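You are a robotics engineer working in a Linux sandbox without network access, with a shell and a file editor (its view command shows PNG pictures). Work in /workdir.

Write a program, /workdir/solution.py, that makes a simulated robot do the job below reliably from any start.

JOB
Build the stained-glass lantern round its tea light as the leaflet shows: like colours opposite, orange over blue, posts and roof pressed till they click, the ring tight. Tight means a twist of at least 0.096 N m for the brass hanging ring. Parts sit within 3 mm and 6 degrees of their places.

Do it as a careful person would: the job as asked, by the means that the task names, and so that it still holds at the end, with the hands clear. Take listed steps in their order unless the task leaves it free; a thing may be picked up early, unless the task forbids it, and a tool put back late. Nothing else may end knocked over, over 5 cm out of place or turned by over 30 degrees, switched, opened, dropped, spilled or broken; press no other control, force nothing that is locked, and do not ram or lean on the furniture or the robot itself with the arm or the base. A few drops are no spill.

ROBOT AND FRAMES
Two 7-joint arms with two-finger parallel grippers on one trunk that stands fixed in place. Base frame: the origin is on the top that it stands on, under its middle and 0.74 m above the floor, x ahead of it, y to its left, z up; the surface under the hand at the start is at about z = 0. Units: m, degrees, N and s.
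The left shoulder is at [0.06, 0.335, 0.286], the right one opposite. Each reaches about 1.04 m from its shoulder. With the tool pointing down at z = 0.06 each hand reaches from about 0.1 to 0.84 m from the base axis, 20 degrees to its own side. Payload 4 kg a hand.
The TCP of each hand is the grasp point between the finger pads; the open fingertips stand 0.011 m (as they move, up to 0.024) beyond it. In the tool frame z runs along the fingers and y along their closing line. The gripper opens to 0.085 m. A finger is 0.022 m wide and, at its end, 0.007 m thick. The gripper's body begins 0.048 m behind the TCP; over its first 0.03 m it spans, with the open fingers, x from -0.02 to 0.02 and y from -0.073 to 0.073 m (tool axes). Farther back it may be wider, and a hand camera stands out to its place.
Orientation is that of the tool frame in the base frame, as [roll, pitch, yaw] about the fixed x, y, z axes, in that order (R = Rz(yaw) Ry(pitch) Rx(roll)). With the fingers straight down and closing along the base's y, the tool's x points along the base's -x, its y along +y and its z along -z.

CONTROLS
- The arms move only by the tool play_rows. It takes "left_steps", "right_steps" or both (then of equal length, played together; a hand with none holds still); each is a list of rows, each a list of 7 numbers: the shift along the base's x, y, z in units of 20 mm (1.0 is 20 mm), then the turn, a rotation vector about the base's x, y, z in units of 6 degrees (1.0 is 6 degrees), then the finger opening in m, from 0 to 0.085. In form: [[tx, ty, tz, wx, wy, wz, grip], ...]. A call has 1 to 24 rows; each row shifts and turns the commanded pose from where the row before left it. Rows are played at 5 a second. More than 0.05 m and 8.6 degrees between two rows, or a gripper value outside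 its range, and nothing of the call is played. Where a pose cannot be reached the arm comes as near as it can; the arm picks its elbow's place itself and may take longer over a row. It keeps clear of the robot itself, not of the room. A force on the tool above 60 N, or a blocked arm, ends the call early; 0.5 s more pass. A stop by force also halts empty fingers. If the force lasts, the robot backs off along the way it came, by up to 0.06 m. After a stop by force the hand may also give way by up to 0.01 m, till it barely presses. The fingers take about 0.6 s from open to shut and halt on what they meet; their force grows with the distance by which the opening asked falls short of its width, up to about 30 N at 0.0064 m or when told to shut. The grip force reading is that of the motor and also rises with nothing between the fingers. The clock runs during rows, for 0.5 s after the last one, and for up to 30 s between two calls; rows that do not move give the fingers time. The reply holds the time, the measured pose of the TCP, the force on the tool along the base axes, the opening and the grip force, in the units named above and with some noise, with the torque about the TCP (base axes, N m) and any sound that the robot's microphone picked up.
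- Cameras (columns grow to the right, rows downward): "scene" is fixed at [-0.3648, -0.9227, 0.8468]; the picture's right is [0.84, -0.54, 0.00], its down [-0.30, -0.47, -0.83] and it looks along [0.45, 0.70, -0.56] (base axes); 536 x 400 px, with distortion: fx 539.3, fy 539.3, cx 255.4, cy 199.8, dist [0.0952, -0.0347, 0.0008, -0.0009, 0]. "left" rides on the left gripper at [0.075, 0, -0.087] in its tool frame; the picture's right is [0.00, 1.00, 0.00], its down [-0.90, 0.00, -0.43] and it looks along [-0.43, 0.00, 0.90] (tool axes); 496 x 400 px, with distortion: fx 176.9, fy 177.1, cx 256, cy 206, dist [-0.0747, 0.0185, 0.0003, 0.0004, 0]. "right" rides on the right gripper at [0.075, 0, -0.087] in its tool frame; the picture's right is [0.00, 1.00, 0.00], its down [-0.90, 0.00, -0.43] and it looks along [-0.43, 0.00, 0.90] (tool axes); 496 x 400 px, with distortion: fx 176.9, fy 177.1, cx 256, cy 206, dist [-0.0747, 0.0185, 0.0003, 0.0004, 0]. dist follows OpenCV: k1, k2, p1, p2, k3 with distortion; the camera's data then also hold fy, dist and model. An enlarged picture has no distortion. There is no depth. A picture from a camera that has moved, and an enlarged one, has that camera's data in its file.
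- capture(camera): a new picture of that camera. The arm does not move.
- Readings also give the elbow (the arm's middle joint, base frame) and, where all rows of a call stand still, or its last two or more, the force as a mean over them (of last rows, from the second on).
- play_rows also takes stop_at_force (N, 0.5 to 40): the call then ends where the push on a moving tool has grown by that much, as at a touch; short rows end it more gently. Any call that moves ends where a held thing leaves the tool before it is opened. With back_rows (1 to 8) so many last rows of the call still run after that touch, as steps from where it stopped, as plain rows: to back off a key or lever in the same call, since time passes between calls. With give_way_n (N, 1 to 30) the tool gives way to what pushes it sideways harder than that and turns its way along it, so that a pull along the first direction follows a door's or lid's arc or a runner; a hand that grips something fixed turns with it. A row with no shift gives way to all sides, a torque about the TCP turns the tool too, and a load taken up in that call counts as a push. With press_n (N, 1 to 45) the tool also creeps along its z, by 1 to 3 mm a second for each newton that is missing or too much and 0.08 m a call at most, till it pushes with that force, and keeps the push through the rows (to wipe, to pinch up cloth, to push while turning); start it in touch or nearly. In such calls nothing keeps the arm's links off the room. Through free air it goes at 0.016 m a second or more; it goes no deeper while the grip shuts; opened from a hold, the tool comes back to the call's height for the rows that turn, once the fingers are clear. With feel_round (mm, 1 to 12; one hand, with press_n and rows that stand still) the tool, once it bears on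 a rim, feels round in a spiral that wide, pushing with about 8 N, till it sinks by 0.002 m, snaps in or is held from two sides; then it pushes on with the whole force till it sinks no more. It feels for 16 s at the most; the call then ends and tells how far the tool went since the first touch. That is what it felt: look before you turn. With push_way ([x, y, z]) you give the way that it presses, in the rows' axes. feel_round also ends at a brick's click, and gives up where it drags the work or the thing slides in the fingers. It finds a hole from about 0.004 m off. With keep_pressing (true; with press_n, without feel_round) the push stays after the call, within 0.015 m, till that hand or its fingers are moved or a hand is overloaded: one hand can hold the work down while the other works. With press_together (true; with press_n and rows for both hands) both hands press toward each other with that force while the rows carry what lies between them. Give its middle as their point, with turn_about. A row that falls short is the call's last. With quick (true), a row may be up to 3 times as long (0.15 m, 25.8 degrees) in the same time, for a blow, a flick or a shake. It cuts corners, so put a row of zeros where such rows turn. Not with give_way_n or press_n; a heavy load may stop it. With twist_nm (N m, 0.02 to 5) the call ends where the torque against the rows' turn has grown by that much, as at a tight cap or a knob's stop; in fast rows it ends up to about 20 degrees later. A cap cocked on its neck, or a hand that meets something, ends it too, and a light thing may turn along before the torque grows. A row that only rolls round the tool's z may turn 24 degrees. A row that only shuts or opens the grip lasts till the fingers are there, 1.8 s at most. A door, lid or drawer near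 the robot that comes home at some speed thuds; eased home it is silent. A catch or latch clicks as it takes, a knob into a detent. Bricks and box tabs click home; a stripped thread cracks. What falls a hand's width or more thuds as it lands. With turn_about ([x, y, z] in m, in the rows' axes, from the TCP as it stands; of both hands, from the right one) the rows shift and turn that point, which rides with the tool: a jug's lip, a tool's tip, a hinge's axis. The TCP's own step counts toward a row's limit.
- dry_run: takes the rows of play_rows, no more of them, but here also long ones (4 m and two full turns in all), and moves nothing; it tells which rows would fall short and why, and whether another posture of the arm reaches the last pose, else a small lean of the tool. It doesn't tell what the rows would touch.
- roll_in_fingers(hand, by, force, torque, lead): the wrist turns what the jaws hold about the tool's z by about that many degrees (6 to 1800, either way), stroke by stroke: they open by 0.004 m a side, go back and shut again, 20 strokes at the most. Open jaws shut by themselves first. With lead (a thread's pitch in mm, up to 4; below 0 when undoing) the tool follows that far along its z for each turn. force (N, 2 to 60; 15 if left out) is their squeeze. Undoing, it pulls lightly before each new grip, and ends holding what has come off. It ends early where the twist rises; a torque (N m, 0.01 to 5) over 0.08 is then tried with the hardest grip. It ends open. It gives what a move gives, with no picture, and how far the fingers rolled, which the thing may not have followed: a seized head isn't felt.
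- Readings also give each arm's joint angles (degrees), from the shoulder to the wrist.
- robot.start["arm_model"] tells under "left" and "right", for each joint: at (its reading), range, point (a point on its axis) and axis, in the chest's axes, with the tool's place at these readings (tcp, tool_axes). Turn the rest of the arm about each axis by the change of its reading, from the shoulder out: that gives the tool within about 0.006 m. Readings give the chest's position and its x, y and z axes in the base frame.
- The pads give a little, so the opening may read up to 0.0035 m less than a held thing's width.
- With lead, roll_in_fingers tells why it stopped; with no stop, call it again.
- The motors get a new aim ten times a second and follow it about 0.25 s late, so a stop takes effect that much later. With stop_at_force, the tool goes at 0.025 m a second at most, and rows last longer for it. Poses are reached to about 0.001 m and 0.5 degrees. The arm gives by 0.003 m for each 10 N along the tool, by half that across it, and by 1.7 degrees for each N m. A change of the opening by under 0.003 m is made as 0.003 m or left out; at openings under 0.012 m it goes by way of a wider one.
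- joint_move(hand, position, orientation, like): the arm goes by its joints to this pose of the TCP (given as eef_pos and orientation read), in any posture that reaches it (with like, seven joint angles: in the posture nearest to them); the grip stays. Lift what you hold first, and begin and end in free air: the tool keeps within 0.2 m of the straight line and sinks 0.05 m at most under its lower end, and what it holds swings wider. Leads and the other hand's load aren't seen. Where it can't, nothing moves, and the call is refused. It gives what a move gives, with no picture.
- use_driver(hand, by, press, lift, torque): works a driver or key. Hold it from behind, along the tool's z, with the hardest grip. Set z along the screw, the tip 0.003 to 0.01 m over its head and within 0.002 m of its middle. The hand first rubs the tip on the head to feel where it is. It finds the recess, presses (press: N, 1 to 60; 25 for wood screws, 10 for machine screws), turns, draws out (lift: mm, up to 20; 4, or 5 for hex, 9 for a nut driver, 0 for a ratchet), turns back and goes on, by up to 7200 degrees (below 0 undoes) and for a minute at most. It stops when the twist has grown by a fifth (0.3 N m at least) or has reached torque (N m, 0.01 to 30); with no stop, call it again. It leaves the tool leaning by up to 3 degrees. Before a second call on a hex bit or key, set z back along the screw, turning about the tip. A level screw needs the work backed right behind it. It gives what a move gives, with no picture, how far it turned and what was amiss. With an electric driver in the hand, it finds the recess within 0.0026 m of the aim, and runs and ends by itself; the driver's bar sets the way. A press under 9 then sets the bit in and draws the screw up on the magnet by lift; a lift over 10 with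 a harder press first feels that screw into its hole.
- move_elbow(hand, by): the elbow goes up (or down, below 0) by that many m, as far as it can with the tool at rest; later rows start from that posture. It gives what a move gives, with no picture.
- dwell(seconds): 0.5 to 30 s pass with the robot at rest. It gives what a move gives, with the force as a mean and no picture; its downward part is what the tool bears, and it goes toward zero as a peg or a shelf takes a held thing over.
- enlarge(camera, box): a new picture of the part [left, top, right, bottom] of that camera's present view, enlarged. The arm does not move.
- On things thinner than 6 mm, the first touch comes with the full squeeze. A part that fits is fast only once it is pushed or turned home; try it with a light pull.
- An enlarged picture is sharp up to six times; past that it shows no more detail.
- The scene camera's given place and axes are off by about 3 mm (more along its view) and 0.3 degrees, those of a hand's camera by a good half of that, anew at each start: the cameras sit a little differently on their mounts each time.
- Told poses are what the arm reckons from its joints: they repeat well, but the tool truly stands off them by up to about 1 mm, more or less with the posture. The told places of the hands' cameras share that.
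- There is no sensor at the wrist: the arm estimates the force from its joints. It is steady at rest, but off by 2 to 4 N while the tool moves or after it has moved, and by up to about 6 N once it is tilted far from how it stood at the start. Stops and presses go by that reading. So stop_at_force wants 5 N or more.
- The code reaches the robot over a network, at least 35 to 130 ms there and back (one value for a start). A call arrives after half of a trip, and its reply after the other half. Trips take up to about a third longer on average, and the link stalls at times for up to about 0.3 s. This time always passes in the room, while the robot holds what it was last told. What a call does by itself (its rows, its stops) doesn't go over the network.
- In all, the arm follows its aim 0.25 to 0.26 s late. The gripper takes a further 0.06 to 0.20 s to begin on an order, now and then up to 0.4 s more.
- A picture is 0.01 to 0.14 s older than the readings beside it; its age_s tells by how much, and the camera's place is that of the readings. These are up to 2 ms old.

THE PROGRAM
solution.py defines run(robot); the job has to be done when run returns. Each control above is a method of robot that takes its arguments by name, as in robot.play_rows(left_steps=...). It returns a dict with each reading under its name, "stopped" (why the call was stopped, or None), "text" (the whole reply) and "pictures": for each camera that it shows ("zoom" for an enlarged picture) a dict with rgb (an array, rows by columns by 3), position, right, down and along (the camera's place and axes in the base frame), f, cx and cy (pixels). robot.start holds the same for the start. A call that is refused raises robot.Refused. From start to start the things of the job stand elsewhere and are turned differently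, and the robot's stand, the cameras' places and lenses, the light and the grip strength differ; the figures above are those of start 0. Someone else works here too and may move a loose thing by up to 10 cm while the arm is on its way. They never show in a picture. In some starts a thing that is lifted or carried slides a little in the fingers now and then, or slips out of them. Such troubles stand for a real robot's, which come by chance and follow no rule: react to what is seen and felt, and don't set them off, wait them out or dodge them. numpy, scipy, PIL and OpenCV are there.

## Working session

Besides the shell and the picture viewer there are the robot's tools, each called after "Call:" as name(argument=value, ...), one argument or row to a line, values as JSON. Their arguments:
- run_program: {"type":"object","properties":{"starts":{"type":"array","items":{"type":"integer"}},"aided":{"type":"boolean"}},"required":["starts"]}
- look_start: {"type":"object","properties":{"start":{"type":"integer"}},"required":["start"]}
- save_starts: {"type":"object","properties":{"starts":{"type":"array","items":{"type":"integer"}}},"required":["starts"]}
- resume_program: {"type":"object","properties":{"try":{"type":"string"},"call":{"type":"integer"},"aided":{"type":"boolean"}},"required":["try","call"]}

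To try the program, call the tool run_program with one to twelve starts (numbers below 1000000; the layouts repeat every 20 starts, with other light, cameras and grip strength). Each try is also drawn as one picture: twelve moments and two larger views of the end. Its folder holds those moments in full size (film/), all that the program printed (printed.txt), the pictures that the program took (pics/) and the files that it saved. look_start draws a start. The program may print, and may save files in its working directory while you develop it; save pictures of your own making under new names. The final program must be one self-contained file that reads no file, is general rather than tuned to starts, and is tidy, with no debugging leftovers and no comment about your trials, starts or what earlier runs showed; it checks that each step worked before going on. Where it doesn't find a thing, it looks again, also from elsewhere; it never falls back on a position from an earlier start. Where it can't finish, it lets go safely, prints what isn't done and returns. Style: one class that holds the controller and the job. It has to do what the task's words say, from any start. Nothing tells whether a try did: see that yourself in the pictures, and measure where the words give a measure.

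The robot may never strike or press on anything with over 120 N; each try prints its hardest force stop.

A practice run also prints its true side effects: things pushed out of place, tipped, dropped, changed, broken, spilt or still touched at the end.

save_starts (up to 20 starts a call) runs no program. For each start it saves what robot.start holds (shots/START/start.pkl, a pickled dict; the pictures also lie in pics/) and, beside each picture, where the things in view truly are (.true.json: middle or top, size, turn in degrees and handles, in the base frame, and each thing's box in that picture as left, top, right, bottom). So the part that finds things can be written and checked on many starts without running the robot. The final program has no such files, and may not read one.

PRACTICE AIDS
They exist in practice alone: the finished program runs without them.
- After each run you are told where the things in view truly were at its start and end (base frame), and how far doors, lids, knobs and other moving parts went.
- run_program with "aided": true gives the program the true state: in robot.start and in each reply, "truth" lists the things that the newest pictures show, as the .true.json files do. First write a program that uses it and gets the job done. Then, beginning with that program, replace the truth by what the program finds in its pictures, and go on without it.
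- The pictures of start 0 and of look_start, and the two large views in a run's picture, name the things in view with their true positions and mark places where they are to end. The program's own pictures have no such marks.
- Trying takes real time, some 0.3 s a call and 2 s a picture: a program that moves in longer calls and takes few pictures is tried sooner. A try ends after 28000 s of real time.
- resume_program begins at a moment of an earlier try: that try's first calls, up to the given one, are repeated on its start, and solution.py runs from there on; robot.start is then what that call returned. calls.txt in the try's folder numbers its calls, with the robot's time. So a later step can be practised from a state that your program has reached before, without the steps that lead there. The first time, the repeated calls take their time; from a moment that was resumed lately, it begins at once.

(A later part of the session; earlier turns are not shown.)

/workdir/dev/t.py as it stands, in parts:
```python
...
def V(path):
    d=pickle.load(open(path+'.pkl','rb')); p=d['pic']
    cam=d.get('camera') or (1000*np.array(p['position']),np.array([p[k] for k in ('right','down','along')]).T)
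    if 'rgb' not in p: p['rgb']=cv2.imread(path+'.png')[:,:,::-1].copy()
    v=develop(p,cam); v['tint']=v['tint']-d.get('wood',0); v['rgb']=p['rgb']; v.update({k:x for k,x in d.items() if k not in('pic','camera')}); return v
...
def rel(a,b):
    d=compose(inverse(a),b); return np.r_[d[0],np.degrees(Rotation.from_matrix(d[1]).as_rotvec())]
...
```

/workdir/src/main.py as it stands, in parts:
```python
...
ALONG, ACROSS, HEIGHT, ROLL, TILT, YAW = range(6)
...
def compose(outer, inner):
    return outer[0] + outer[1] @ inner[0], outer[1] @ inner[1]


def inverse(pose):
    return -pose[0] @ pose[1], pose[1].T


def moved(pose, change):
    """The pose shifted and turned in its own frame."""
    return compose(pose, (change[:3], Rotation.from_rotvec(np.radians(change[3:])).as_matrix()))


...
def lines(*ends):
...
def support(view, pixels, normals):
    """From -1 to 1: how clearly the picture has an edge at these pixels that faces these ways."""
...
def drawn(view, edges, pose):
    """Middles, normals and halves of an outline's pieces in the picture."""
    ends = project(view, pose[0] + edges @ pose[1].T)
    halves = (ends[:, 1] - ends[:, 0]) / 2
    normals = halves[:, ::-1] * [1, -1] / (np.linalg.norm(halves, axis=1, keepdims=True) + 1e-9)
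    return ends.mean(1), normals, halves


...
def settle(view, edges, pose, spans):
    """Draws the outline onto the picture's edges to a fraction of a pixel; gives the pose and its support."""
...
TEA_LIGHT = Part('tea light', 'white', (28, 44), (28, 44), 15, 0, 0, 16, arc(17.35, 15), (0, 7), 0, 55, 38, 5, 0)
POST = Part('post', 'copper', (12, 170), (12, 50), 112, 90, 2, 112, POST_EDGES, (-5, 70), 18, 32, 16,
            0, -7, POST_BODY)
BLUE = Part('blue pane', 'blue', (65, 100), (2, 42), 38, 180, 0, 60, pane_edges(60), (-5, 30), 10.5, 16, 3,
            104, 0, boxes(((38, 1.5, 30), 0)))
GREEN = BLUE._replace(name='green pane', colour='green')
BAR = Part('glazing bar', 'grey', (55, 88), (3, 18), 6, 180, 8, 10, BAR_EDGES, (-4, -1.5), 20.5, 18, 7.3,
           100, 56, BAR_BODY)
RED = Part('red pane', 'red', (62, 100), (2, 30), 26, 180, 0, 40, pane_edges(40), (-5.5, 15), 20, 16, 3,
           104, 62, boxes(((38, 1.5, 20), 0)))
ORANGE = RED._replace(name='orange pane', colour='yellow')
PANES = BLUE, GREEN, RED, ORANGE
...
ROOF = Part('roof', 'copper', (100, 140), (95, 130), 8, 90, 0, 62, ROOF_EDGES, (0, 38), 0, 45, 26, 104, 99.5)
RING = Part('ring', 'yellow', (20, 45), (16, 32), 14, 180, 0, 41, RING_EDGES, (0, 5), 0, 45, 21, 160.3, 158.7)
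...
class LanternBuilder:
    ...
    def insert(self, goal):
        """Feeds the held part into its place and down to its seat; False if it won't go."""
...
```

```bash
cd /workdir; awk '/^== step 17/,/^== step 18/' runs/021_start8/log.txt | cut -c1-260; echo; awk '/^== step 18/,0' runs/021_start10/log.txt | cut -c1-260 | tail -22
```

```text
== step 17 roof (0, 0, False) call 537 t 703.3
    #538 t706.4 fetch/find/inspect/travel r n12 tcp [ 322.3 -241.6  183.2]  F[0.2, 0.0, -2.1] Tz -0.1 op 45.0 J [-44  34 -89 125  39  62 114] Ez 640
  M p115_17_inspect q=0.57 at [ 323.53 -240.27   15.  ] yaw -0.0 change [ 1.06  1.29  0.    0.    0.   -0.03]
    #540 t710.5 fetch/find/inspect r n15 tcp [ 323.5 -240.4  115.6]  F[0.3, -0.1, -1.4] Tz -0.14 op 45.0 J [-33  38 -75 131  50  51 104] Ez 621
  M p116_17_inspect q=0.47 at [ 322.8  -240.49   15.  ] yaw 0.1 change [-0.73 -0.22  0.    0.    0.    0.13]
    #542 t711.5 fetch/pick/close_on r n1 tcp [ 322.9 -240.5  115.8]  F[0.6, 0.2, -1.3] Tz -0.19 op 45.0 J [-34  38 -75 131  50  51 104] Ez 621
    #543 t713.7 fetch/pick/close_on r n8 tcp [ 322.8 -240.3   79.6]  F[0.4, 0.3, 0.1] Tz -0.15 op 45.0 J [-28  41 -68 134  58  45  98] Ez 606
    #544 t714.5 fetch/pick/close_on r n1 tcp [ 322.7 -240.2   77.7]  F[0.6, -0.7, 1.2] Tz -0.09 op 45.0 J [-27  41 -67 134  59  45  97] Ez 607
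    #545 t715.7 fetch/pick/close_on/set_grip r n1 tcp [ 322.9 -240.2   77.8]  F[0.4, -0.5, 2.1] Tz -0.07 op 26.0 J [-27  41 -67 134  59  45  97] Ez 607
  M p117_17_check_hold q=0.43 at [ 322.99 -240.39   15.  ] yaw -0.3 change [0.2  0.03 0.   0.   0.   0.  ]
    #547 t717.7 fetch/pick/take_up r n6 tcp [ 322.3 -240.1  104.9] foot [ 322.5  -240.29   42.1 ] rot [-0.2 -0.1 -0.4] F[0.5, -0.8, -3.6] Tz -0.23 op 26.0 J [-32  38 -72 132  53  49 102] Ez 619
  R fetch -> None #547 t 717.7
    #548 t720.7 place/sight/travel r n12 tcp [306.2 -51.3 217.2] foot [306.41 -51.16 154.4 ] rot [ 0.1 -0.1  0. ] F[1.7, -0.6, -2.3] Tz -0.14 op 26.0 J [ -1  32 -73 106  34  67  96] Ez 645
  M p118_17_sight q=0.56 at [230.04 -50.47  29.  ] yaw -0.2 change [ 0.62 -0.06  0.    0.    0.    0.03]
    #550 t722.1 place/insert r n2 tcp [229.8 -51.2 217.5] foot [230.01 -51.06 154.7 ] rot [ 0.1 -0.1  0. ] F[1.0, -1.5, -2.0] Tz -0.15 op 26.0 J [  2  26 -77 113  29  63  89] Ez 666
  M p119_17_check_slide q=0.44 at [230.01 -51.02 154.7 ] yaw -0.0 change [0.   0.04 0.   0.   0.   0.  ]
  M p119_17_check_slide q=0.48 at [229.99 -51.   154.36] yaw -0.0 change [ 0.    0.08 10.66  0.    0.    0.  ]
    #552 t723.3 place/insert/line_up r n2 tcp [229.8 -50.4 202.7] foot [229.9  -50.22 139.9 ] rot [ 0.1 -0.  -0.5] F[0.4, -1.1, -2.6] Tz -0.21 op 26.0 J [  4  27 -74 115  30  61  87] Ez 662
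    #553 t724.1 place/insert/line_up r n1 tcp [229.6 -50.2 200.4] foot [229.7  -50.02 137.6 ] rot [ 0.1 -0.  -0. ] F[-0.1, -1.3, -2.3] Tz -0.2 op 26.0 J [  4  28 -74 115  31  60  87] Ez 661
    #554 t725.0 place/insert/line_up r n1 tcp [230.3 -51.3 199. ] foot [230.4  -51.12 136.2 ] rot [ 0.1 -0.  -0. ] F[0.1, -0.5, -1.5] Tz -0.2 op 26.0 J [  4  28 -74 115  31  60  87] Ez 661
    #555 t725.8 place/insert/line_up r n1 tcp [229.7 -50.3 197.4] foot [229.8  -50.12 134.6 ] rot [ 0.1 -0.  -0. ] F[0.6, -1.0, -1.5] Tz -0.2 op 26.0 J [  5  28 -74 116  31  60  87] Ez 661
    #556 t726.6 place/insert/line_up r n1 tcp [229.3 -50.4 198.3] foot [229.4  -50.22 135.5 ] rot [ 0.1 -0.  -0. ] F[0.4, -0.7, -1.3] Tz -0.23 op 26.0 J [  5  28 -74 115  31  60  87] Ez 661
    #557 t727.4 place/insert/line_up r n1 tcp [230.2 -50.6 197.9] foot [230.3  -50.42 135.1 ] rot [ 0.1 -0.  -0. ] F[0.3, -0.8, -0.3] Tz -0.24 op 26.0 J [  5  28 -74 115  31  60  87] Ez 661
    #558 t729.0 place/insert/sink r n5 tcp [230.1 -50.3 193.3] foot [229.98 -50.23 130.5 ] rot [ 0.   0.2 -0.1] F[-0.8, -1.5, -0.8] Tz -0.22 op 26.0 J [  5  28 -73 116  32  60  86] Ez 659
  S sink left 0.5
    #559 t729.8 place/insert/sink r n1 tcp [229.9 -50.4 191.5] foot [230.   -50.44 128.7 ] rot [-0.1 -0.  -0.1] F[-3.3, -1.7, 5.0] Tz -0.12 op 26.0 J [  6  28 -73 116  32  59  86] Ez 659
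  !! #559 t729.8 step 17 mount_part/place/insert/sink heard=pop clicks=3 stopped=None
  S sink left 2.2
    #560 t730.6 place/secure/press r n1 tcp [229.8 -50.5 191.4] foot [230.01 -50.43 128.6 ] rot [ 0.  -0.1  0. ] F[-2.1, 0.0, 5.2] Tz -0.09 op 26.0 J [  6  28 -73 116  32  59  86] Ez 659
    #561 t731.4 place/secure/press r n1 tcp [229.8 -50.4 191.3] foot [230.01 -50.33 128.5 ] rot [ 0.  -0.1  0. ] F[-2.2, -1.1, 10.4] Tz -0.07 op 26.0 J [  6  28 -73 116  32  59  86] Ez 659
    #562 t732.2 place/secure/press r n1 tcp [230.  -50.3 191.3] foot [230.1  -50.23 128.5 ] rot [ 0. -0.  0.] F[-4.1, -2.6, 14.0] Tz -0.08 op 26.0 J [  6  28 -73 116  32  59  86] Ez 659
    #563 t733.0 place/secure/press r n1 tcp [229.9 -50.2 191.2] foot [230.11 -50.13 128.4 ] rot [ 0.  -0.1  0. ] F[-2.7, -2.6, 16.2] Tz -0.07 op 26.0 J [  6  28 -73 116  32  59  86] Ez 659
    #564 t733.9 place/secure/press r n1 tcp [229.9 -50.1 191.2] foot [230.11 -50.03 128.4 ] rot [ 0.  -0.1  0. ] F[-2.7, -3.1, 19.0] Tz -0.08 op 26.0 J [  6  28 -73 116  32  59  86] Ez 659
    #565 t734.7 place/secure/press r n1 tcp [229.4 -50.3 189. ] foot [229.72 -50.12 126.2 ] rot [ 0.1 -0.2  0. ] F[-3.6, -4.1, 19.4] Tz -0.07 op 26.0 J [  6  28 -73 116  32  59  86] Ez 659
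  !! #565 t734.7 step 17 mount_part/place/secure/press heard=snap clicks=4 stopped=None
    #566 t735.5 place/secure/press/ease_off r n1 tcp [229.5 -50.4 189.1] foot [229.6  -50.22 126.3 ] rot [ 0.1 -0.  -0. ] F[-3.0, -0.1, 0.7] Tz -0.09 op 26.0 J [  6  28 -73 116  32  59  86] Ez 659
    #567 t736.5 let_go/set_grip r n1 tcp [231.1 -50.7 189.1]  F[0.2, -1.5, -0.5] Tz -0.07 op 45.0 J [  6  28 -73 116  32  59  86] Ez 658
    #568 t738.1 let_go r n5 tcp [230.5 -50.7 225.5]  F[1.2, -0.3, -2.3] Tz -0.16 op 45.0 J [  1  26 -77 112  28  64  90] Ez 668
  M p120_17_in_place q=0.38 at [228.99 -50.33 128.5 ] yaw -0.2 change [-1.05  0.14  0.    0.    0.    0.  ]
    #570 t741.9 use/park r n15 tcp [ 359.5 -320.8  310. ]  F[-0.6, 0.6, -0.9] Tz 0.0 op 45.0 J [ -60   43 -112  105   39   93  124] Ez 598

  S sink left 0.4
  M p128_18_check_slide q=0.20 at [230.4  -49.96 211.9 ] yaw 179.9 change [-0.    0.02 -0.    0.    0.    0.  ]
  M p128_18_check_slide q=0.18 at [230.4  -49.93 200.96] yaw 179.9 change [-0.   -0.01  0.06  0.    0.    0.  ]
  M p129_18_check_hold q=0.19 at [230.53 -49.94 211.9 ] yaw 179.9 change [-0.13 -0.   -0.    0.    0.    0.  ]
    #568 t761.8 place/sight/travel l n7 tcp [154.4 -50.1 270.5] foot [154.65 -49.99 241.8 ] rot [ -0.31  -0.31 179.9 ] F[-0.9, -1.3, 0.2] Tz 0.08 op 20.4 J [-54 -41 -87  96 -41  87 -30] Ez 600
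  M p130_18_sight q=0.62 at [230.83 -49.68  29.2 ] yaw -0.1 change [0.27 0.35 0.   0.   0.   0.  ]
    #570 t763.2 place/insert l n3 tcp [230.3 -50.3 239.5] foot [230.5  -50.19 210.8 ] rot [ -0.16  -0.31 179.9 ] F[-0.5, -0.7, -0.3] Tz 0.23 op 20.4 J [-68 -43 -94  96 -43  83 -21] Ez 590
  M p131_18_check_slide q=0.23 at [230.5  -50.21 210.8 ] yaw 179.9 change [0.   0.02 0.   0.   0.   0.  ]
  M p131_18_check_slide q=0.17 at [230.48 -51.02 210.86] yaw 179.9 change [ 0.    0.79 11.06  0.    0.    0.  ]
  !! #571 step 18 insert -> False
    #572 t764.1 place/sink l n1 tcp [230.2 -49.8 240.7] foot [230.45 -49.69 212.  ] rot [ -0.31  -0.31 179.9 ] F[-0.3, -0.5, -0.5] Tz 0.39 op 20.4 J [-68 -43 -94  96 -43  83 -21] Ez 590
  S sink left 0.5
  M p132_18_check_slide q=0.22 at [230.45 -49.69 212.  ] yaw 179.9 change [0. 0. 0. 0. 0. 0.]
  M p132_18_check_slide q=0.19 at [230.45 -49.65 200.93] yaw 179.9 change [ 0.   -0.04 -0.07  0.    0.    0.  ]
  M p133_18_check_hold q=0.20 at [230.58 -49.69 212.  ] yaw 179.9 change [-0.13  0.    0.    0.    0.    0.  ]
  R clear_spot [326.  100.   15.2]
    #575 t768.9 place/lay_down/travel l n18 tcp [326.9  99.6 316.5]  F[-0.8, -0.4, 0.6] Tz 0.04 op 20.4 J [ -88  -16 -110   96  -15   79   70] Ez 690
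    #576 t772.3 place/lay_down/travel/park l n15 tcp [358.3 311.  311.9]  F[-1.3, -0.7, -0.5] Tz 0.03 op 20.4 J [-127   -1 -128  105    1   74  175] Ez 707
    #577 t773.7 let_go/set_grip l n1 tcp [358.3 310.9 311.9]  F[-1.2, -0.7, -0.4] Tz 0.03 op 45.6 J [-127   -1 -128  105    1   74  175] Ez 707
  !! #577 t773.7 step 18 withdraw/let_go/set_grip heard=thud clicks=5 stopped=None
    #578 t775.5 let_go l n6 tcp [357.9 310.  360.1]  F[-0.6, -0.8, -0.5] Tz 0.0 op 45.6 J [-124    2 -127   98    3   83  173] Ez 707
    #579 t777.7 use/park l n3 tcp [359.8 320.3 309.7]  F[-1.0, -1.6, -0.2] Tz 0.21 op 45.6 J [-75  10 -86 105  10  75 166] Ez 701
```

```bash
cd /workdir; for s in 11 8 7; do echo "## $s"; grep -B1 -E "heard=.*(pop|snap)" runs/021_start$s/log.txt | grep -v '^--' | cut -c1-215 | sed 's/J \[.*//' | tail -n +9; done
```

```text
## 11
    #197 t256.5 place/insert/sink l n5 tcp [272.4 -51.8 187.2] foot [272.35 -50.98 129.9 ] rot [-0.  0. 90.] F[1.1, -2.1, 1.0] Tz -0.01 op 2.7 
  !! #197 t256.5 step 5 mount_part/place/insert/sink heard=pop clicks=3 stopped=None
    #198 t261.9 place/insert/sink l n24 tcp [272.4 -51.5  91.6] foot [272.35 -50.58  34.3 ] rot [ 0.08 -0.08 89.9 ] F[2.2, -0.2, 2.1] Tz -0.07 op 2.7 
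  !! #198 t261.9 step 5 mount_part/place/insert/sink heard=snap, pop clicks=3 stopped=None
    #199 t262.9 place/insert/sink l n2 tcp [272.4 -51.7  86.1] foot [272.35 -50.48  28.8 ] rot [ 0.31 -0.31 90.  ] F[1.1, 0.7, 7.7] Tz -0.12 op 2.7 
  !! #199 t262.9 step 5 mount_part/place/insert/sink heard=snap clicks=4 stopped=None
    #252 t318.1 place/insert/line_up l n1 tcp [189.3 -51.1 193.5] foot [189.32 -50.25 135.56] rot [ 0.08 -0.23 89.92] F[0.6, -1.4, 0.6] Tz 0.02 op 2.7 
  !! #252 t318.1 step 6 mount_part/place/insert/line_up heard=pop clicks=3 stopped=None
    #253 t318.9 place/insert/line_up l n1 tcp [188.6 -52.1 193. ] foot [188.72 -51.45 135.06] rot [-0.15 -0.15 89.94] F[0.2, -1.1, 2.3] Tz 0.09 op 2.7 
  !! #253 t318.9 step 6 mount_part/place/insert/line_up heard=snap clicks=4 stopped=None
    #277 t339.1 place/insert/line_up l n1 tcp [189.6 -50.3 194.8] foot [189.53 -49.7  135.42] rot [-0.08  0.08 89.5 ] F[1.3, -1.5, 2.0] Tz -0.17 op 2.7 
  !! #277 t339.1 step 6 mount_part/place/insert/line_up heard=pop clicks=3 stopped=None
    #278 t339.8 place/insert/line_up l n1 tcp [188.4 -50.7 193.5] foot [188.44 -50.1  134.12] rot [-0.16  0.   89.52] F[0.5, -1.9, 1.3] Tz -0.03 op 2.7 
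  !! #278 t339.8 step 6 mount_part/place/insert/line_up heard=snap clicks=4 stopped=None
    #301 t360.5 place/insert/line_up l n1 tcp [190.6 -51.1 193.4] foot [190.22 -50.5  134.03] rot [ 0.15  0.31 89.94] F[0.6, -0.4, -0.4] Tz 0.02 op 2.7 
  !! #301 t360.5 step 6 mount_part/place/insert/line_up heard=pop clicks=3 stopped=None
    #450 t591.8 place/insert/line_up r n1 tcp [188.  -50.9 189.2] foot [187.82 -51.13 135.74] rot [ -0.1    0.05 -90.08] F[-1.5, 1.8, -1.1] Tz -0.05 op 2.7 
  !! #450 t591.8 step 6 mount_part/place/insert/line_up heard=pop clicks=2 stopped=None
    #463 t617.5 reseat_posts/prod/press r n1 tcp [189.1 -91.1 156.8]  F[-3.2, 0.2, 15.2] Tz -0.13 op 0.0 
  !! #463 t617.5 step 6 mount_part/reseat_posts/prod/press heard=snap clicks=3 stopped=None
    #474 t634.4 reseat_posts/prod/press r n1 tcp [188.4  -7.5 156.9]  F[-1.9, -1.2, 15.4] Tz -0.02 op 0.0 
  !! #474 t634.4 step 6 mount_part/reseat_posts/prod/press heard=snap clicks=4 stopped=None
    #690 t916.0 place/insert/sink r n11 tcp [188.  -53.7 133.6] foot [187.88 -50.73  95.51] rot [  0.16   0.16 -89.9 ] F[-2.8, 2.3, -1.3] Tz -0.21 op 2.7 
  !! #690 t916.0 step 14 mount_part/place/insert/sink heard=pop clicks=3 stopped=stopped in row 11 (right hand): the force on the tool changed by as much as was asked; the commanded pose now lies on the row's line, 
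    #713 t941.1 reseat_posts/prod/press r n1 tcp [188.3 -92.1 156.7]  F[-1.4, 0.1, 16.1] Tz 0.0 op 0.0 
  !! #713 t941.1 step 14 mount_part/reseat_posts/prod/press heard=snap clicks=4 stopped=None
    #795 t1035.7 place/secure/press r n1 tcp [230.5 -50.2 188.9] foot [230.11 -50.38 126.6 ] rot [-0.  -0.2 -0. ] F[-4.2, -3.5, 23.6] Tz 0.01 op 26.1 
  !! #795 t1035.7 step 17 mount_part/place/secure/press heard=snap clicks=5 stopped=None
## 8
    #331 t440.8 place/insert/sink l n11 tcp [271.6 -47.5 106.3] foot [271.75 -52.12  85.01] rot [-0.23 -0.07 89.97] F[1.2, -1.3, 1.5] Tz 0.03 op 7.1 
  !! #331 t440.8 step 9 mount_part/place/insert/sink heard=pop clicks=3 stopped=None
    #332 t441.6 place/secure/ease_off l n1 tcp [272.  -46.4 106.6] foot [272.11 -50.95  85.29] rot [ 0.   -0.15 89.93] F[0.9, -1.6, -0.3] Tz 0.1 op 7.1 
  !! #332 t441.6 step 9 mount_part/place/secure/ease_off heard=snap clicks=4 stopped=None
    #559 t729.8 place/insert/sink r n1 tcp [229.9 -50.4 191.5] foot [230.   -50.44 128.7 ] rot [-0.1 -0.  -0.1] F[-3.3, -1.7, 5.0] Tz -0.12 op 26.0 
  !! #559 t729.8 step 17 mount_part/place/insert/sink heard=pop clicks=3 stopped=None
    #565 t734.7 place/secure/press r n1 tcp [229.4 -50.3 189. ] foot [229.72 -50.12 126.2 ] rot [ 0.1 -0.2  0. ] F[-3.6, -4.1, 19.4] Tz -0.07 op 26.0 
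  !! #565 t734.7 step 17 mount_part/place/secure/press heard=snap clicks=4 stopped=None
## 7
    #420 t569.4 place/insert/sink r n11 tcp [272.4 -52.4 135.9] foot [272.05 -49.68  92.87] rot [ -0.23   0.07 -89.43] F[0.3, 0.1, 0.6] Tz 0.33 op 2.9 
  !! #420 t569.4 step 13 mount_part/place/insert/sink heard=pop, pop clicks=2 stopped=stopped in row 11 (right hand): the force on the tool changed by as much as was asked; the commanded pose now lies on the row's l
    #422 t571.2 let_go/set_grip r n1 tcp [272.5 -52.3 136. ]  F[0.3, 0.1, 0.8] Tz 0.33 op 16.1 
  !! #422 t571.2 step 13 mount_part/let_go/set_grip heard=snap clicks=3 stopped=None
    #441 t593.5 reseat_posts/prod/press r n1 tcp [272.8 -89.2 157.1]  F[-3.1, 0.2, 13.5] Tz 0.12 op 0.0 
  !! #441 t593.5 step 13 mount_part/reseat_posts/prod/press heard=snap clicks=4 stopped=None
    #487 t655.1 place/insert/sink r n11 tcp [233.3 -91.1 128.7] foot [230.65 -91.24  90.9 ] rot [ 0.  -0.   0.7] F[-1.6, 0.4, 0.4] Tz 0.33 op 2.9 
  !! #487 t655.1 step 15 mount_part/place/insert/sink heard=pop clicks=3 stopped=stopped in row 11 (right hand): the force on the tool changed by as much as was asked; the commanded pose now lies on the row's line, 
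    #497 t666.3 reseat_posts/prod/press r n1 tcp [272.7 -90.2 157.1]  F[-0.5, 0.1, 13.8] Tz 0.11 op 0.0 
  !! #497 t666.3 step 15 mount_part/reseat_posts/prod/press heard=snap clicks=4 stopped=None
    #550 t729.2 place/secure/press r n1 tcp [230.  -49.1 188.7] foot [229.93 -49.03 127.  ] rot [ 0.1 -0.2  0.6] F[-4.0, -3.9, 18.6] Tz 0.14 op 26.0 
  !! #550 t729.2 step 17 mount_part/place/secure/press heard=snap clicks=5 stopped=None
```

```bash
cd /workdir; for d in runs/021_start* runs/018_start* runs/017_start*; do echo "## $d"; awk '/^== step 17/,/^== step 18/' $d/log.txt | grep -E "M .*(sight|in_place|check_hold)|insert/sink r|ease_off|let_go/set_grip" | cut -c1-175 | sed 's/Tz.*//'; done 2>/dev/null | head -120
```

```text
## runs/021_start10
  M p115_17_check_hold q=0.44 at [ 322.69 -241.48   15.2 ] yaw -0.4 change [-0.56 -0.18 -0.    0.    0.    0.  ]
  M p116_17_sight q=0.54 at [229.61 -50.84  29.2 ] yaw -0.1 change [-0.09  0.14  0.    0.    0.   -0.07]
    #529 t714.0 place/insert/sink r n5 tcp [229.8 -50.3 191. ] foot [228.67 -50.67 129.8 ] rot [-0.2  0.2  0. ] F[1.1, -0.9, -0.7] 
    #530 t715.1 place/insert/sink r n1 tcp [229.6 -50.2 189.9] foot [228.58 -50.57 128.7 ] rot [-0.2  0.1 -0.1] F[0.3, -1.1, 1.7] 
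    #538 t721.6 place/secure/press/ease_off r n1 tcp [230.1 -50.5 188.6] foot [229.08 -50.87 127.4 ] rot [-0.2  0.1 -0.1] F[0.7, -1.2, 1.9] 
    #539 t722.9 let_go/set_grip r n1 tcp [230.1 -50.4 188.5]  F[0.8, -1.1, 1.3] 
  M p118_17_in_place q=0.41 at [228.72 -50.53 128.7 ] yaw -0.1 change [-0.88  0.31  0.    0.    0.    0.  ]
## runs/021_start11
  M p145_17_check_hold q=0.45 at [ 323.3  -240.55   14.6 ] yaw 0.1 change [-0.24 -0.14  0.    0.    0.    0.  ]
  M p146_17_sight q=0.66 at [230.27 -51.07  28.6 ] yaw -0.1 change [ 0.17 -0.4   0.    0.    0.   -0.06]
    #786 t1028.5 place/insert/sink r n5 tcp [230.7 -50.7 191.7] foot [230.09 -50.88 129.4 ] rot [ 0.  0. -0.] F[-2.0, 0.3, -3.7] 
    #787 t1029.6 place/insert/sink r n1 tcp [230.7 -50.6 190.4] foot [230.09 -50.89 128.1 ] rot [-0.1  0.  -0. ] F[-1.9, 1.2, 0.8] 
    #796 t1036.5 place/secure/press/ease_off r n1 tcp [230.5 -50.3 189. ] foot [230.11 -50.48 126.7 ] rot [-0.  -0.2 -0. ] F[-2.5, 2.9, 0.3] 
    #797 t1037.5 let_go/set_grip r n1 tcp [230.1 -50.8 188.4]  F[-2.5, 1.7, -0.5] 
  M p148_17_in_place q=0.47 at [229.65 -50.66 128.1 ] yaw -0.1 change [-0.62  0.41  0.    0.    0.    0.  ]
## runs/021_start12
  M p115_17_check_hold q=0.46 at [ 322.65 -239.52   15.1 ] yaw 0.2 change [-0.41 -0.01  0.    0.    0.    0.  ]
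  M p116_17_sight q=0.52 at [230.16 -49.95  29.1 ] yaw 0.2 change [ 0.24 -0.    0.    0.    0.    0.03]
    #509 t695.0 place/insert/sink r n5 tcp [230.3 -49.9 191.8] foot [229.74 -49.91 129.9 ] rot [-0.   0.1  0.2] F[-2.0, -0.4, 0.0] 
    #510 t696.2 place/insert/sink r n1 tcp [230.  -49.9 190.4] foot [229.55 -49.91 128.5 ] rot [ 0.  -0.   0.2] F[-1.6, -1.3, 1.5] 
    #519 t703.6 place/secure/press/ease_off r n1 tcp [229.7 -50.1 189.3] foot [229.25 -50.11 127.4 ] rot [-0.  -0.   0.3] F[-3.4, 0.2, 1.6] 
    #520 t704.8 let_go/set_grip r n1 tcp [230.6 -50.5 189.2]  F[-1.3, -1.4, 0.9] 
  M p118_17_in_place q=0.37 at [229.03 -50.19 128.6 ] yaw 0.2 change [-1.13 -0.23  0.    0.    0.    0.  ]
## runs/021_start13
  M p119_17_check_hold q=0.49 at [ 322.9  -240.93   14.7 ] yaw 0.3 change [-0.27 -0.23  0.    0.    0.    0.  ]
  M p120_17_sight q=0.66 at [229.25 -51.22  28.7 ] yaw 0.2 change [ 0.26  0.07  0.    0.    0.   -0.11]
    #553 t702.5 place/insert/sink r n5 tcp [229.  -50.6 191.7] foot [228.69 -50.88 129.6 ] rot [-0.   0.1  0.3] F[-0.3, -1.1, -0.8] 
    #554 t703.3 place/insert/sink r n1 tcp [229.  -50.5 190.2] foot [228.8  -50.78 128.1 ] rot [ 0.  -0.   0.2] F[0.8, 0.6, 2.4] 
    #561 t708.7 place/secure/press/ease_off r n1 tcp [229.2 -50.8 188.7] foot [229.   -51.08 126.6 ] rot [ 0.  -0.   0.3] F[0.9, 0.1, -2.2] 
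    #562 t709.9 let_go/set_grip r n1 tcp [229.2 -50.8 188.7]  F[0.3, -0.7, 1.3] 
  M p122_17_in_place q=0.43 at [228.48 -50.8  128.2 ] yaw 0.2 change [-0.77  0.42  0.    0.    0.    0.  ]
## runs/021_start2
  M p115_17_check_hold q=0.49 at [ 323.52 -240.73   14.9 ] yaw -0.1 change [-0.45 -0.22  0.    0.    0.    0.  ]
  M p116_17_sight q=0.64 at [229.91 -49.68  28.9 ] yaw -0.0 change [-0.24  0.14  0.    0.    0.    0.05]
    #533 t696.5 place/insert/sink r n5 tcp [230.5 -49.6 193. ] foot [230.01 -49.91 130.3 ] rot [-0.1  0.1 -0.2] F[-2.5, 0.2, 1.2] 
    #534 t697.5 place/insert/sink r n1 tcp [230.6 -49.6 191. ] foot [230.22 -49.91 128.3 ] rot [-0.1  0.  -0.2] F[-2.8, 0.5, 3.1] 
    #542 t703.9 place/secure/press/ease_off r n1 tcp [230.3 -49.6 189.7] foot [230.03 -49.91 127.  ] rot [-0.1 -0.1 -0.1] F[-1.8, 0.7, 2.6] 
    #543 t705.1 let_go/set_grip r n1 tcp [230.3 -49.6 189.7]  F[-1.8, 0.9, 2.3] 
  M p118_17_in_place q=0.46 at [229.65 -49.64 128.4 ] yaw -0.0 change [-0.26  0.03  0.    0.    0.    0.  ]
## runs/021_start7
  M p115_17_check_hold q=0.43 at [ 323.62 -239.44   15.  ] yaw 0.2 change [-0.51 -0.04  0.    0.    0.    0.  ]
  M p116_17_sight q=0.58 at [230.37 -49.4   29.  ] yaw 0.6 change [ 0.09 -0.31  0.    0.    0.    0.21]
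    #542 t722.4 place/insert/sink r n5 tcp [230.4 -49.1 191.8] foot [230.33 -49.03 130.1 ] rot [ 0.1 -0.2  0.7] F[-1.1, 1.4, -2.7] 
    #543 t723.6 place/insert/sink r n1 tcp [230.2 -49.3 190.4] foot [230.13 -49.23 128.7 ] rot [ 0.1 -0.2  0.6] F[-0.7, 0.8, 0.1] 
    #551 t730.0 place/secure/press/ease_off r n1 tcp [230.  -49.2 188.7] foot [229.82 -49.03 127.  ] rot [ 0.2 -0.1  0.6] F[-2.0, 1.6, -0.5] 
    #552 t731.0 let_go/set_grip r n1 tcp [231.6 -48.9 189.1]  F[0.1, 1.1, -0.8] 
  M p118_17_in_place q=0.43 at [229.55 -48.85 128.5 ] yaw 0.6 change [-0.82  0.56  0.    0.    0.    0.  ]
## runs/021_start8
  M p117_17_check_hold q=0.43 at [ 322.99 -240.39   15.  ] yaw -0.3 change [0.2  0.03 0.   0.   0.   0.  ]
  M p118_17_sight q=0.56 at [230.04 -50.47  29.  ] yaw -0.2 change [ 0.62 -0.06  0.    0.    0.    0.03]
    #558 t729.0 place/insert/sink r n5 tcp [230.1 -50.3 193.3] foot [229.98 -50.23 130.5 ] rot [ 0.   0.2 -0.1] F[-0.8, -1.5, -0.8] 
    #559 t729.8 place/insert/sink r n1 tcp [229.9 -50.4 191.5] foot [230.   -50.44 128.7 ] rot [-0.1 -0.  -0.1] F[-3.3, -1.7, 5.0] 
    #566 t735.5 place/secure/press/ease_off r n1 tcp [229.5 -50.4 189.1] foot [229.6  -50.22 126.3 ] rot [ 0.1 -0.  -0. ] F[-3.0, -0.1, 0.7] 
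    #567 t736.5 let_go/set_grip r n1 tcp [231.1 -50.7 189.1]  F[0.2, -1.5, -0.5] 
  M p120_17_in_place q=0.38 at [228.99 -50.33 128.5 ] yaw -0.2 change [-1.05  0.14  0.    0.    0.    0.  ]
## runs/021_start9
  M p115_17_check_hold q=0.46 at [ 321.97 -239.62   14.7 ] yaw -0.1 change [-0.5  -0.03  0.    0.    0.    0.  ]
  M p116_17_sight q=0.59 at [228.94 -49.93  28.7 ] yaw 0.0 change [ 0.05  0.06  0.    0.    0.   -0.02]
    #537 t734.1 place/insert/sink r n5 tcp [228.8 -49.9 191.7] foot [228.96 -49.99 129.9 ] rot [-0.1  0.1  0.1] F[0.7, 0.0, -0.9] 
    #538 t735.0 place/insert/sink r n1 tcp [228.6 -50.1 189.5] foot [228.98 -50.08 127.7 ] rot [-0.  -0.1  0. ] F[-0.5, -1.2, 3.1] 
    #546 t741.7 place/secure/press/ease_off r n1 tcp [228.4 -49.9 187.6] foot [228.88 -50.09 125.8 ] rot [-0.2 -0.2 -0. ] F[0.2, 0.8, -1.8] 
    #547 t743.0 let_go/set_grip r n1 tcp [228.4 -49.9 187.6]  F[0.5, -0.3, 0.9] 
  M p118_17_in_place q=0.43 at [228.09 -49.51 128.2 ] yaw 0.0 change [-0.86  0.42  0.    0.    0.    0.  ]
## runs/018_start3
## runs/018_start4
## runs/018_start5
## runs/018_start6
## runs/017_start2
## runs/017_start4
  M p116_17_check_hold q=0.49 at [ 323.51 -240.01   14.8 ] yaw 0.1 change [0.17 0.19 0.   0.   0.   0.  ]
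  M p117_17_sight q=0.61 at [229.25 -49.18  28.8 ] yaw 0.0 change [ 0.01 -0.07  0.    0.    0.    0.19]
    #545 t668.2 place/insert/sink r n5 tcp [229.4 -49.9 192.5] foot [229.21 -49.71 130.4 ] rot [ 0.   0.1 -0.1] F[2.2, 2.1, -3.9] 
    #546 t669.3 place/insert/sink r n1 tcp [228.9 -49.7 190.5] foot [228.71 -49.51 128.4 ] rot [ 0.   0.1 -0.1] F[-0.8, 2.3, 0.0] 
    #555 t676.6 place/secure/press/ease_off r n1 tcp [229.1 -49.5 188.2] foot [229.01 -49.42 126.1 ] rot [-0.1  0.  -0.2] F[1.2, 1.8, -0.6] 
    #556 t677.8 let_go/set_grip r n1 tcp [229.1 -49.5 188.2]  F[1.4, 1.6, -1.0] 
  M p119_17_in_place q=0.46 at [228.5  -49.06 128.3 ] yaw 0.0 change [-0.74  0.13  0.    0.    0.    0.  ]
## runs/017_start6
## runs/017_start7
```

```bash
cd /workdir; cat > dev/sl2.py <<'EOF'
import sys; sys.path.insert(0,'/workdir/dev')
from t import *
P={p.name:p for p in (TEA_LIGHT,POST,BLUE,GREEN,BAR,RED,ORANGE,ROOF,RING)}
def ends(h): return lines(*(((x, -1.55, h), (x, 1.55, h)) for x in (-38, 38)))
def truth_off(d,part,L):
    if not d['truth']: return None,None
    c=L[0]+L[1][:,2]*part.top/2
    T=min(d['truth'],key=lambda t:np.linalg.norm(1000*np.array(t['centre'])-c))
    return (1000*np.array(T['centre'])-c)@L[1],T['tilt']
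for run in sys.argv[1:]:
    print('##',run); ref=None
    for g in sorted(glob.glob(run+'/p*check_*.pkl')):
        v=V(g[:-4]); part=P[v['part']]
        if part not in PANES or 'fits' not in v: continue
        if 'check_hold' in g:
            L=v['fits'][0][3]; hold=compose(inverse(L),v['tool'])
            a,qa=settle(v,ends(part.top),L,{ALONG:4,HEIGHT:8})
            ref=(hold,rel(L,a),qa,truth_off(v,part,L)); continue
        L=compose(v['tool'],inverse(ref[0]))
        S=moved(L,ref[1])
        b,qb=settle(v,ends(part.top),S,{ALONG:4,HEIGHT:8})
        e,tilt=truth_off(v,part,L)
        q0=support(v,*drawn(v,ends(part.top),S)[:2]).reshape(2,-1).mean(1)
        print(g[-22:-16],f'{part.name:12s}','ref',ref[1][[0,2]].round(1),f'{ref[2]:.2f}','chg',rel(S,b)[[0,2]].round(2),f'{qb:.2f}','ends',q0.round(2),'true',(e-ref[3][0])[[0,2]].round(1) if e is not None else '',tilt)
EOF
python3 dev/sl2.py runs/021_start*
```

```text
## runs/021_start10
045_05 blue pane    ref [-0.6  0.4] 0.63 chg [-0.26  0.23] 0.52 ends [0.37 0.74] true [0.8 0.2] 0
051_06 blue pane    ref [-0.4  0.5] 0.64 chg [ 0.   -0.01] 0.52 ends [0.27 0.77] true [ 0.6 -0.7] 0
057_07 green pane   ref [-0.4  0.5] 0.55 chg [-0.04 -0.05] 0.65 ends [0.55 0.75] true [0.6 0.2] 0
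063_08 green pane   ref [-0.1  0.1] 0.65 chg [-0.06  0.02] 0.66 ends [0.51 0.75] true [0.5 0.3] 0
093_13 orange pane  ref [-0.1  0.4] 0.77 chg [ 0.1  -0.16] 0.57 ends [0.66 0.49] true [-0.1 -0.4] 0
099_14 orange pane  ref [-0.  1.] 0.73 chg [-0.02  0.16] 0.68 ends [0.69 0.68] true [-0.1 -0.2] 0
105_15 red pane     ref [-0.1  0.3] 0.72 chg [ 0.01 -0.05] 0.67 ends [0.68 0.66] true [-0.8 -0.1] 0
111_16 red pane     ref [-0.   0.6] 0.73 chg [ 0.03 -0.18] 0.69 ends [0.62 0.78] true [-0.  0.] 0
## runs/021_start11
045_05 blue pane    ref [-0.9  0.9] 0.59 chg [ 0.24 -0.24] 0.10 ends [ 0.13 -0.02] true [ 0.9 -3.3] 1
051_06 blue pane    ref [-0.5  0.9] 0.63 chg [ 0.57 -1.49] 0.07 ends [-0.11  0.07] true [-0.1 -4.3] 2
052_06 blue pane    ref [-0.5  0.9] 0.63 chg [0.63 0.45] 0.00 ends [-0.27  0.04] true [-0.7 -8.7] 4
055_06 blue pane    ref [ 0.2 -0.2] 0.27 chg [ 1.98 -2.67] 0.50 ends [-0.39  0.8 ] true [ 0.1 -0.9] 4
056_06 blue pane    ref [ 0.2 -0.2] 0.27 chg [ 2.05 -2.86] 0.52 ends [-0.38  0.75] true [0.3 0.3] 4
059_06 blue pane    ref [ 0.1 -0.1] 0.26 chg [ 0.76 -1.08] 0.24 ends [-0.45  0.84] true [ 0.4 -0.9] 4
060_06 blue pane    ref [ 0.1 -0.1] 0.26 chg [ 0.32 -0.71] 0.24 ends [-0.43  0.86] true [-0.1 -0.7] 4
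081_06 blue pane    ref [ 0.8 -0.9] 0.53 chg [ 1.05 -0.84] 0.60 ends [-0.32  0.86] true [-0.2 -4.6] 2
087_07 green pane   ref [-0.5  0.5] 0.58 chg [-0.12  0.03] 0.50 ends [0.31 0.69] true [0.4 0.2] 0
093_08 green pane   ref [-0.7  0.6] 0.59 chg [0.02 0.01] 0.62 ends [0.51 0.63] true [0.2 0.2] 0
123_13 orange pane  ref [-0.   0.7] 0.80 chg [-0.01  0.04] 0.64 ends [0.59 0.61] true [0.  0.4] 0
129_14 orange pane  ref [-0.   1.3] 0.69 chg [-0.66  1.09] 0.65 ends [-0.37  0.89] true [-0.4 -2.7] 2
135_15 red pane     ref [-0.  1.] 0.79 chg [ 0.07 -0.07] 0.69 ends [0.62 0.75] true [ 0.5 -0.4] 0
141_16 red pane     ref [-0.   1.4] 0.74 chg [ 0.06 -0.04] 0.69 ends [0.65 0.73] true [0.4 0.3] 0
## runs/021_start12
045_05 blue pane    ref [-0.7  0.5] 0.70 chg [-0.02  0.  ] 0.57 ends [0.41 0.75] true [ 0.9 -0.1] 0
051_06 blue pane    ref [-0.2  0.6] 0.70 chg [-0.02  0.  ] 0.54 ends [0.35 0.77] true [ 0.9 -0.3] 0
057_07 green pane   ref [-0.5  0.5] 0.72 chg [-0.03 -0.02] 0.56 ends [0.46 0.66] true [-0.1 -0.4] 0
063_08 green pane   ref [-0.5  0.6] 0.66 chg [-0.07  0.02] 0.66 ends [0.52 0.76] true [0.4 0.4] 0
093_13 orange pane  ref [-0.1  0.3] 0.74 chg [ 0.06 -0.2 ] 0.57 ends [0.67 0.48] true [-0.1  0.2] 0
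099_14 orange pane  ref [-0.   0.3] 0.69 chg [0.06 0.1 ] 0.64 ends [0.63 0.65] true [ 0.1 -0.3] 0
105_15 red pane     ref [-0.1  0.3] 0.77 chg [ 0.07 -0.29] 0.64 ends [0.66 0.7 ] true [ 0.5 -0.5] 0
111_16 red pane     ref [-0.1  0.2] 0.71 chg [ 0.07 -0.15] 0.66 ends [0.72 0.67] true [-0.2 -0.3] 0
## runs/021_start13
049_05 blue pane    ref [-0.2  0.8] 0.66 chg [-0.04  0.06] 0.52 ends [0.37 0.67] true [0.1 0.3] 0
055_06 blue pane    ref [-0.8  0.8] 0.70 chg [ 0.12 -0.14] 0.47 ends [0.17 0.78] true [-0.   0.2] 0
061_07 green pane   ref [-0.8  0.8] 0.65 chg [-0.01  0.01] 0.60 ends [0.54 0.65] true [0.1 0.5] 0
067_08 green pane   ref [0.  0.5] 0.65 chg [-0.29  0.23] 0.58 ends [0.37 0.55] true [-0.2 -0.4] 0
097_13 orange pane  ref [-0.   0.6] 0.81 chg [-0.01  0.06] 0.64 ends [0.65 0.62] true [-1.   0.9] 0
103_14 orange pane  ref [0.  0.3] 0.82 chg [0.06 0.1 ] 0.70 ends [0.73 0.67] true [-0.8  0.9] 0
109_15 red pane     ref [-0.1  0.7] 0.80 chg [ 0.03 -0.07] 0.75 ends [0.76 0.78] true [-0.6  0.6] 0
115_16 red pane     ref [-0.1  0.8] 0.80 chg [ 0.03 -0.09] 0.77 ends [0.81 0.78] true [-0.6  0.6] 0
## runs/021_start2
045_05 blue pane    ref [-0.1  0.3] 0.69 chg [-0.    0.01] 0.51 ends [0.32 0.7 ] true [ 0.7 -0.5] 0
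051_06 blue pane    ref [-0.2  0.3] 0.71 chg [-0.03  0.01] 0.53 ends [0.29 0.78] true [ 0.6 -0. ] 0
057_07 green pane   ref [-0.1  0.2] 0.62 chg [ 0.01 -0.02] 0.46 ends [0.27 0.64] true [-0.5  0.2] 0
063_08 green pane   ref [-0.1  0.1] 0.67 chg [-0.31  0.31] 0.46 ends [0.38 0.57] true [ 0.5 -0. ] 0
093_13 orange pane  ref [-0.   1.1] 0.81 chg [-0.76  1.43] 0.04 ends [ 0.01 -0.39] true [-0.3 -4.3] 3
099_14 orange pane  ref [-0.   1.3] 0.76 chg [ 0.11 -0.1 ] 0.68 ends [0.53 0.66] true [0.2 0.8] 0
105_15 red pane     ref [-0.   1.3] 0.75 chg [-0.03  0.08] 0.73 ends [0.71 0.75] true [-0.6  0.2] 0
111_16 red pane     ref [-0.   0.9] 0.77 chg [ 0.06 -0.07] 0.81 ends [0.84 0.78] true [ 0.  -0.5] 0
## runs/021_start7
045_05 blue pane    ref [-0.8  0.6] 0.59 chg [-0.11  0.09] 0.50 ends [0.24 0.73] true [ 0.3 -0.3] 0
051_06 blue pane    ref [-0.7  0.8] 0.61 chg [ 0.06 -0.04] 0.58 ends [0.42 0.73] true [-0.7  0.3] 0
057_07 green pane   ref [-0.7  0.7] 0.54 chg [-0.03 -0.03] 0.71 ends [0.68 0.73] true [-0.6 -0.1] 0
063_08 green pane   ref [-0.4  0.5] 0.64 chg [-0.05  0.04] 0.64 ends [0.65 0.63] true [-0.1  0.5] 0
093_13 orange pane  ref [-0.2  0.4] 0.73 chg [-0.48  0.22] 0.19 ends [ 0.07 -0.24] true [ 1.7 -5.3] 3
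099_14 orange pane  ref [-0.1  0.2] 0.76 chg [-0.02  0.1 ] 0.78 ends [0.78 0.77] true [ 0.7 -0.4] 0
105_15 red pane     ref [-0.1  0.8] 0.76 chg [ 0.01 -0.02] 0.67 ends [0.53 0.8 ] true [0.3 0.1] 0
111_16 red pane     ref [-0.1  0.1] 0.79 chg [ 0.06 -0.08] 0.65 ends [0.65 0.66] true [ 0.4 -0.2] 0
## runs/021_start8
045_05 blue pane    ref [-1.  1.] 0.63 chg [0.04 0.03] 0.49 ends [0.23 0.76] true [-0.4  0.4] 0
051_06 blue pane    ref [-0.9  0.8] 0.59 chg [-0.02  0.1 ] 0.53 ends [0.29 0.78] true [ 0.5 -0.1] 0
057_07 green pane   ref [-0.5  0.6] 0.61 chg [-0.04  0.01] 0.64 ends [0.56 0.71] true [ 0.4 -0.1] 0
063_08 green pane   ref [-0.8  0.6] 0.68 chg [-0.09  0.1 ] 0.60 ends [0.45 0.75] true [-0.2 -0.4] 0
095_13 orange pane  ref [-0.1  0.3] 0.72 chg [ 0.05 -0.09] 0.61 ends [0.74 0.47] true [-0.1  0.7] 0
101_14 orange pane  ref [-0.1  0.2] 0.68 chg [0.06 0.12] 0.61 ends [0.43 0.74] true [-0.2  0.2] 0
107_15 red pane     ref [0.  1.3] 0.79 chg [ 0.84 -1.36] 0.67 ends [0.31 0.7 ] true [-0.4  0.1] 0
113_16 red pane     ref [ 0.  -0.1] 0.72 chg [-0.01 -0.02] 0.75 ends [0.72 0.78] true [-0.6  0.9] 0
## runs/021_start9
045_05 blue pane    ref [-0.3  0.4] 0.71 chg [0.04 0.01] 0.59 ends [0.41 0.77] true [-0.1  0.1] 0
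051_06 blue pane    ref [-0.5  0.5] 0.64 chg [-0.01 -0.02] -0.36 ends [-0.64 -0.09] true [ -0.1 -12.2] 0
057_07 green pane   ref [-0.6  0.6] 0.68 chg [-0.06 -0.07] 0.69 ends [0.57 0.76] true [-0.6 -0.4] 0
063_08 green pane   ref [-0.5  0.5] 0.64 chg [-0.07  0.06] 0.62 ends [0.47 0.76] true [-0.3 -0.4] 0
093_13 orange pane  ref [-0.7  1.1] 0.65 chg [-0.04  0.03] 0.37 ends [0.31 0.43] true [0.2 0.3] 0
099_14 orange pane  ref [-0.1  0.9] 0.63 chg [-0.88  0.53] 0.60 ends [-0.46  0.71] true [-0.5 -5.4] 3
105_15 red pane     ref [-0.2  0.3] 0.56 chg [-0.77  0.95] 0.66 ends [0.38 0.73] true [-0.3  0.4] 0
111_16 red pane     ref [-0.7  0.9] 0.73 chg [ 0.17 -0.99] 0.36 ends [ 0.59 -0.08] true [ -0.4 -10.2] 0
```

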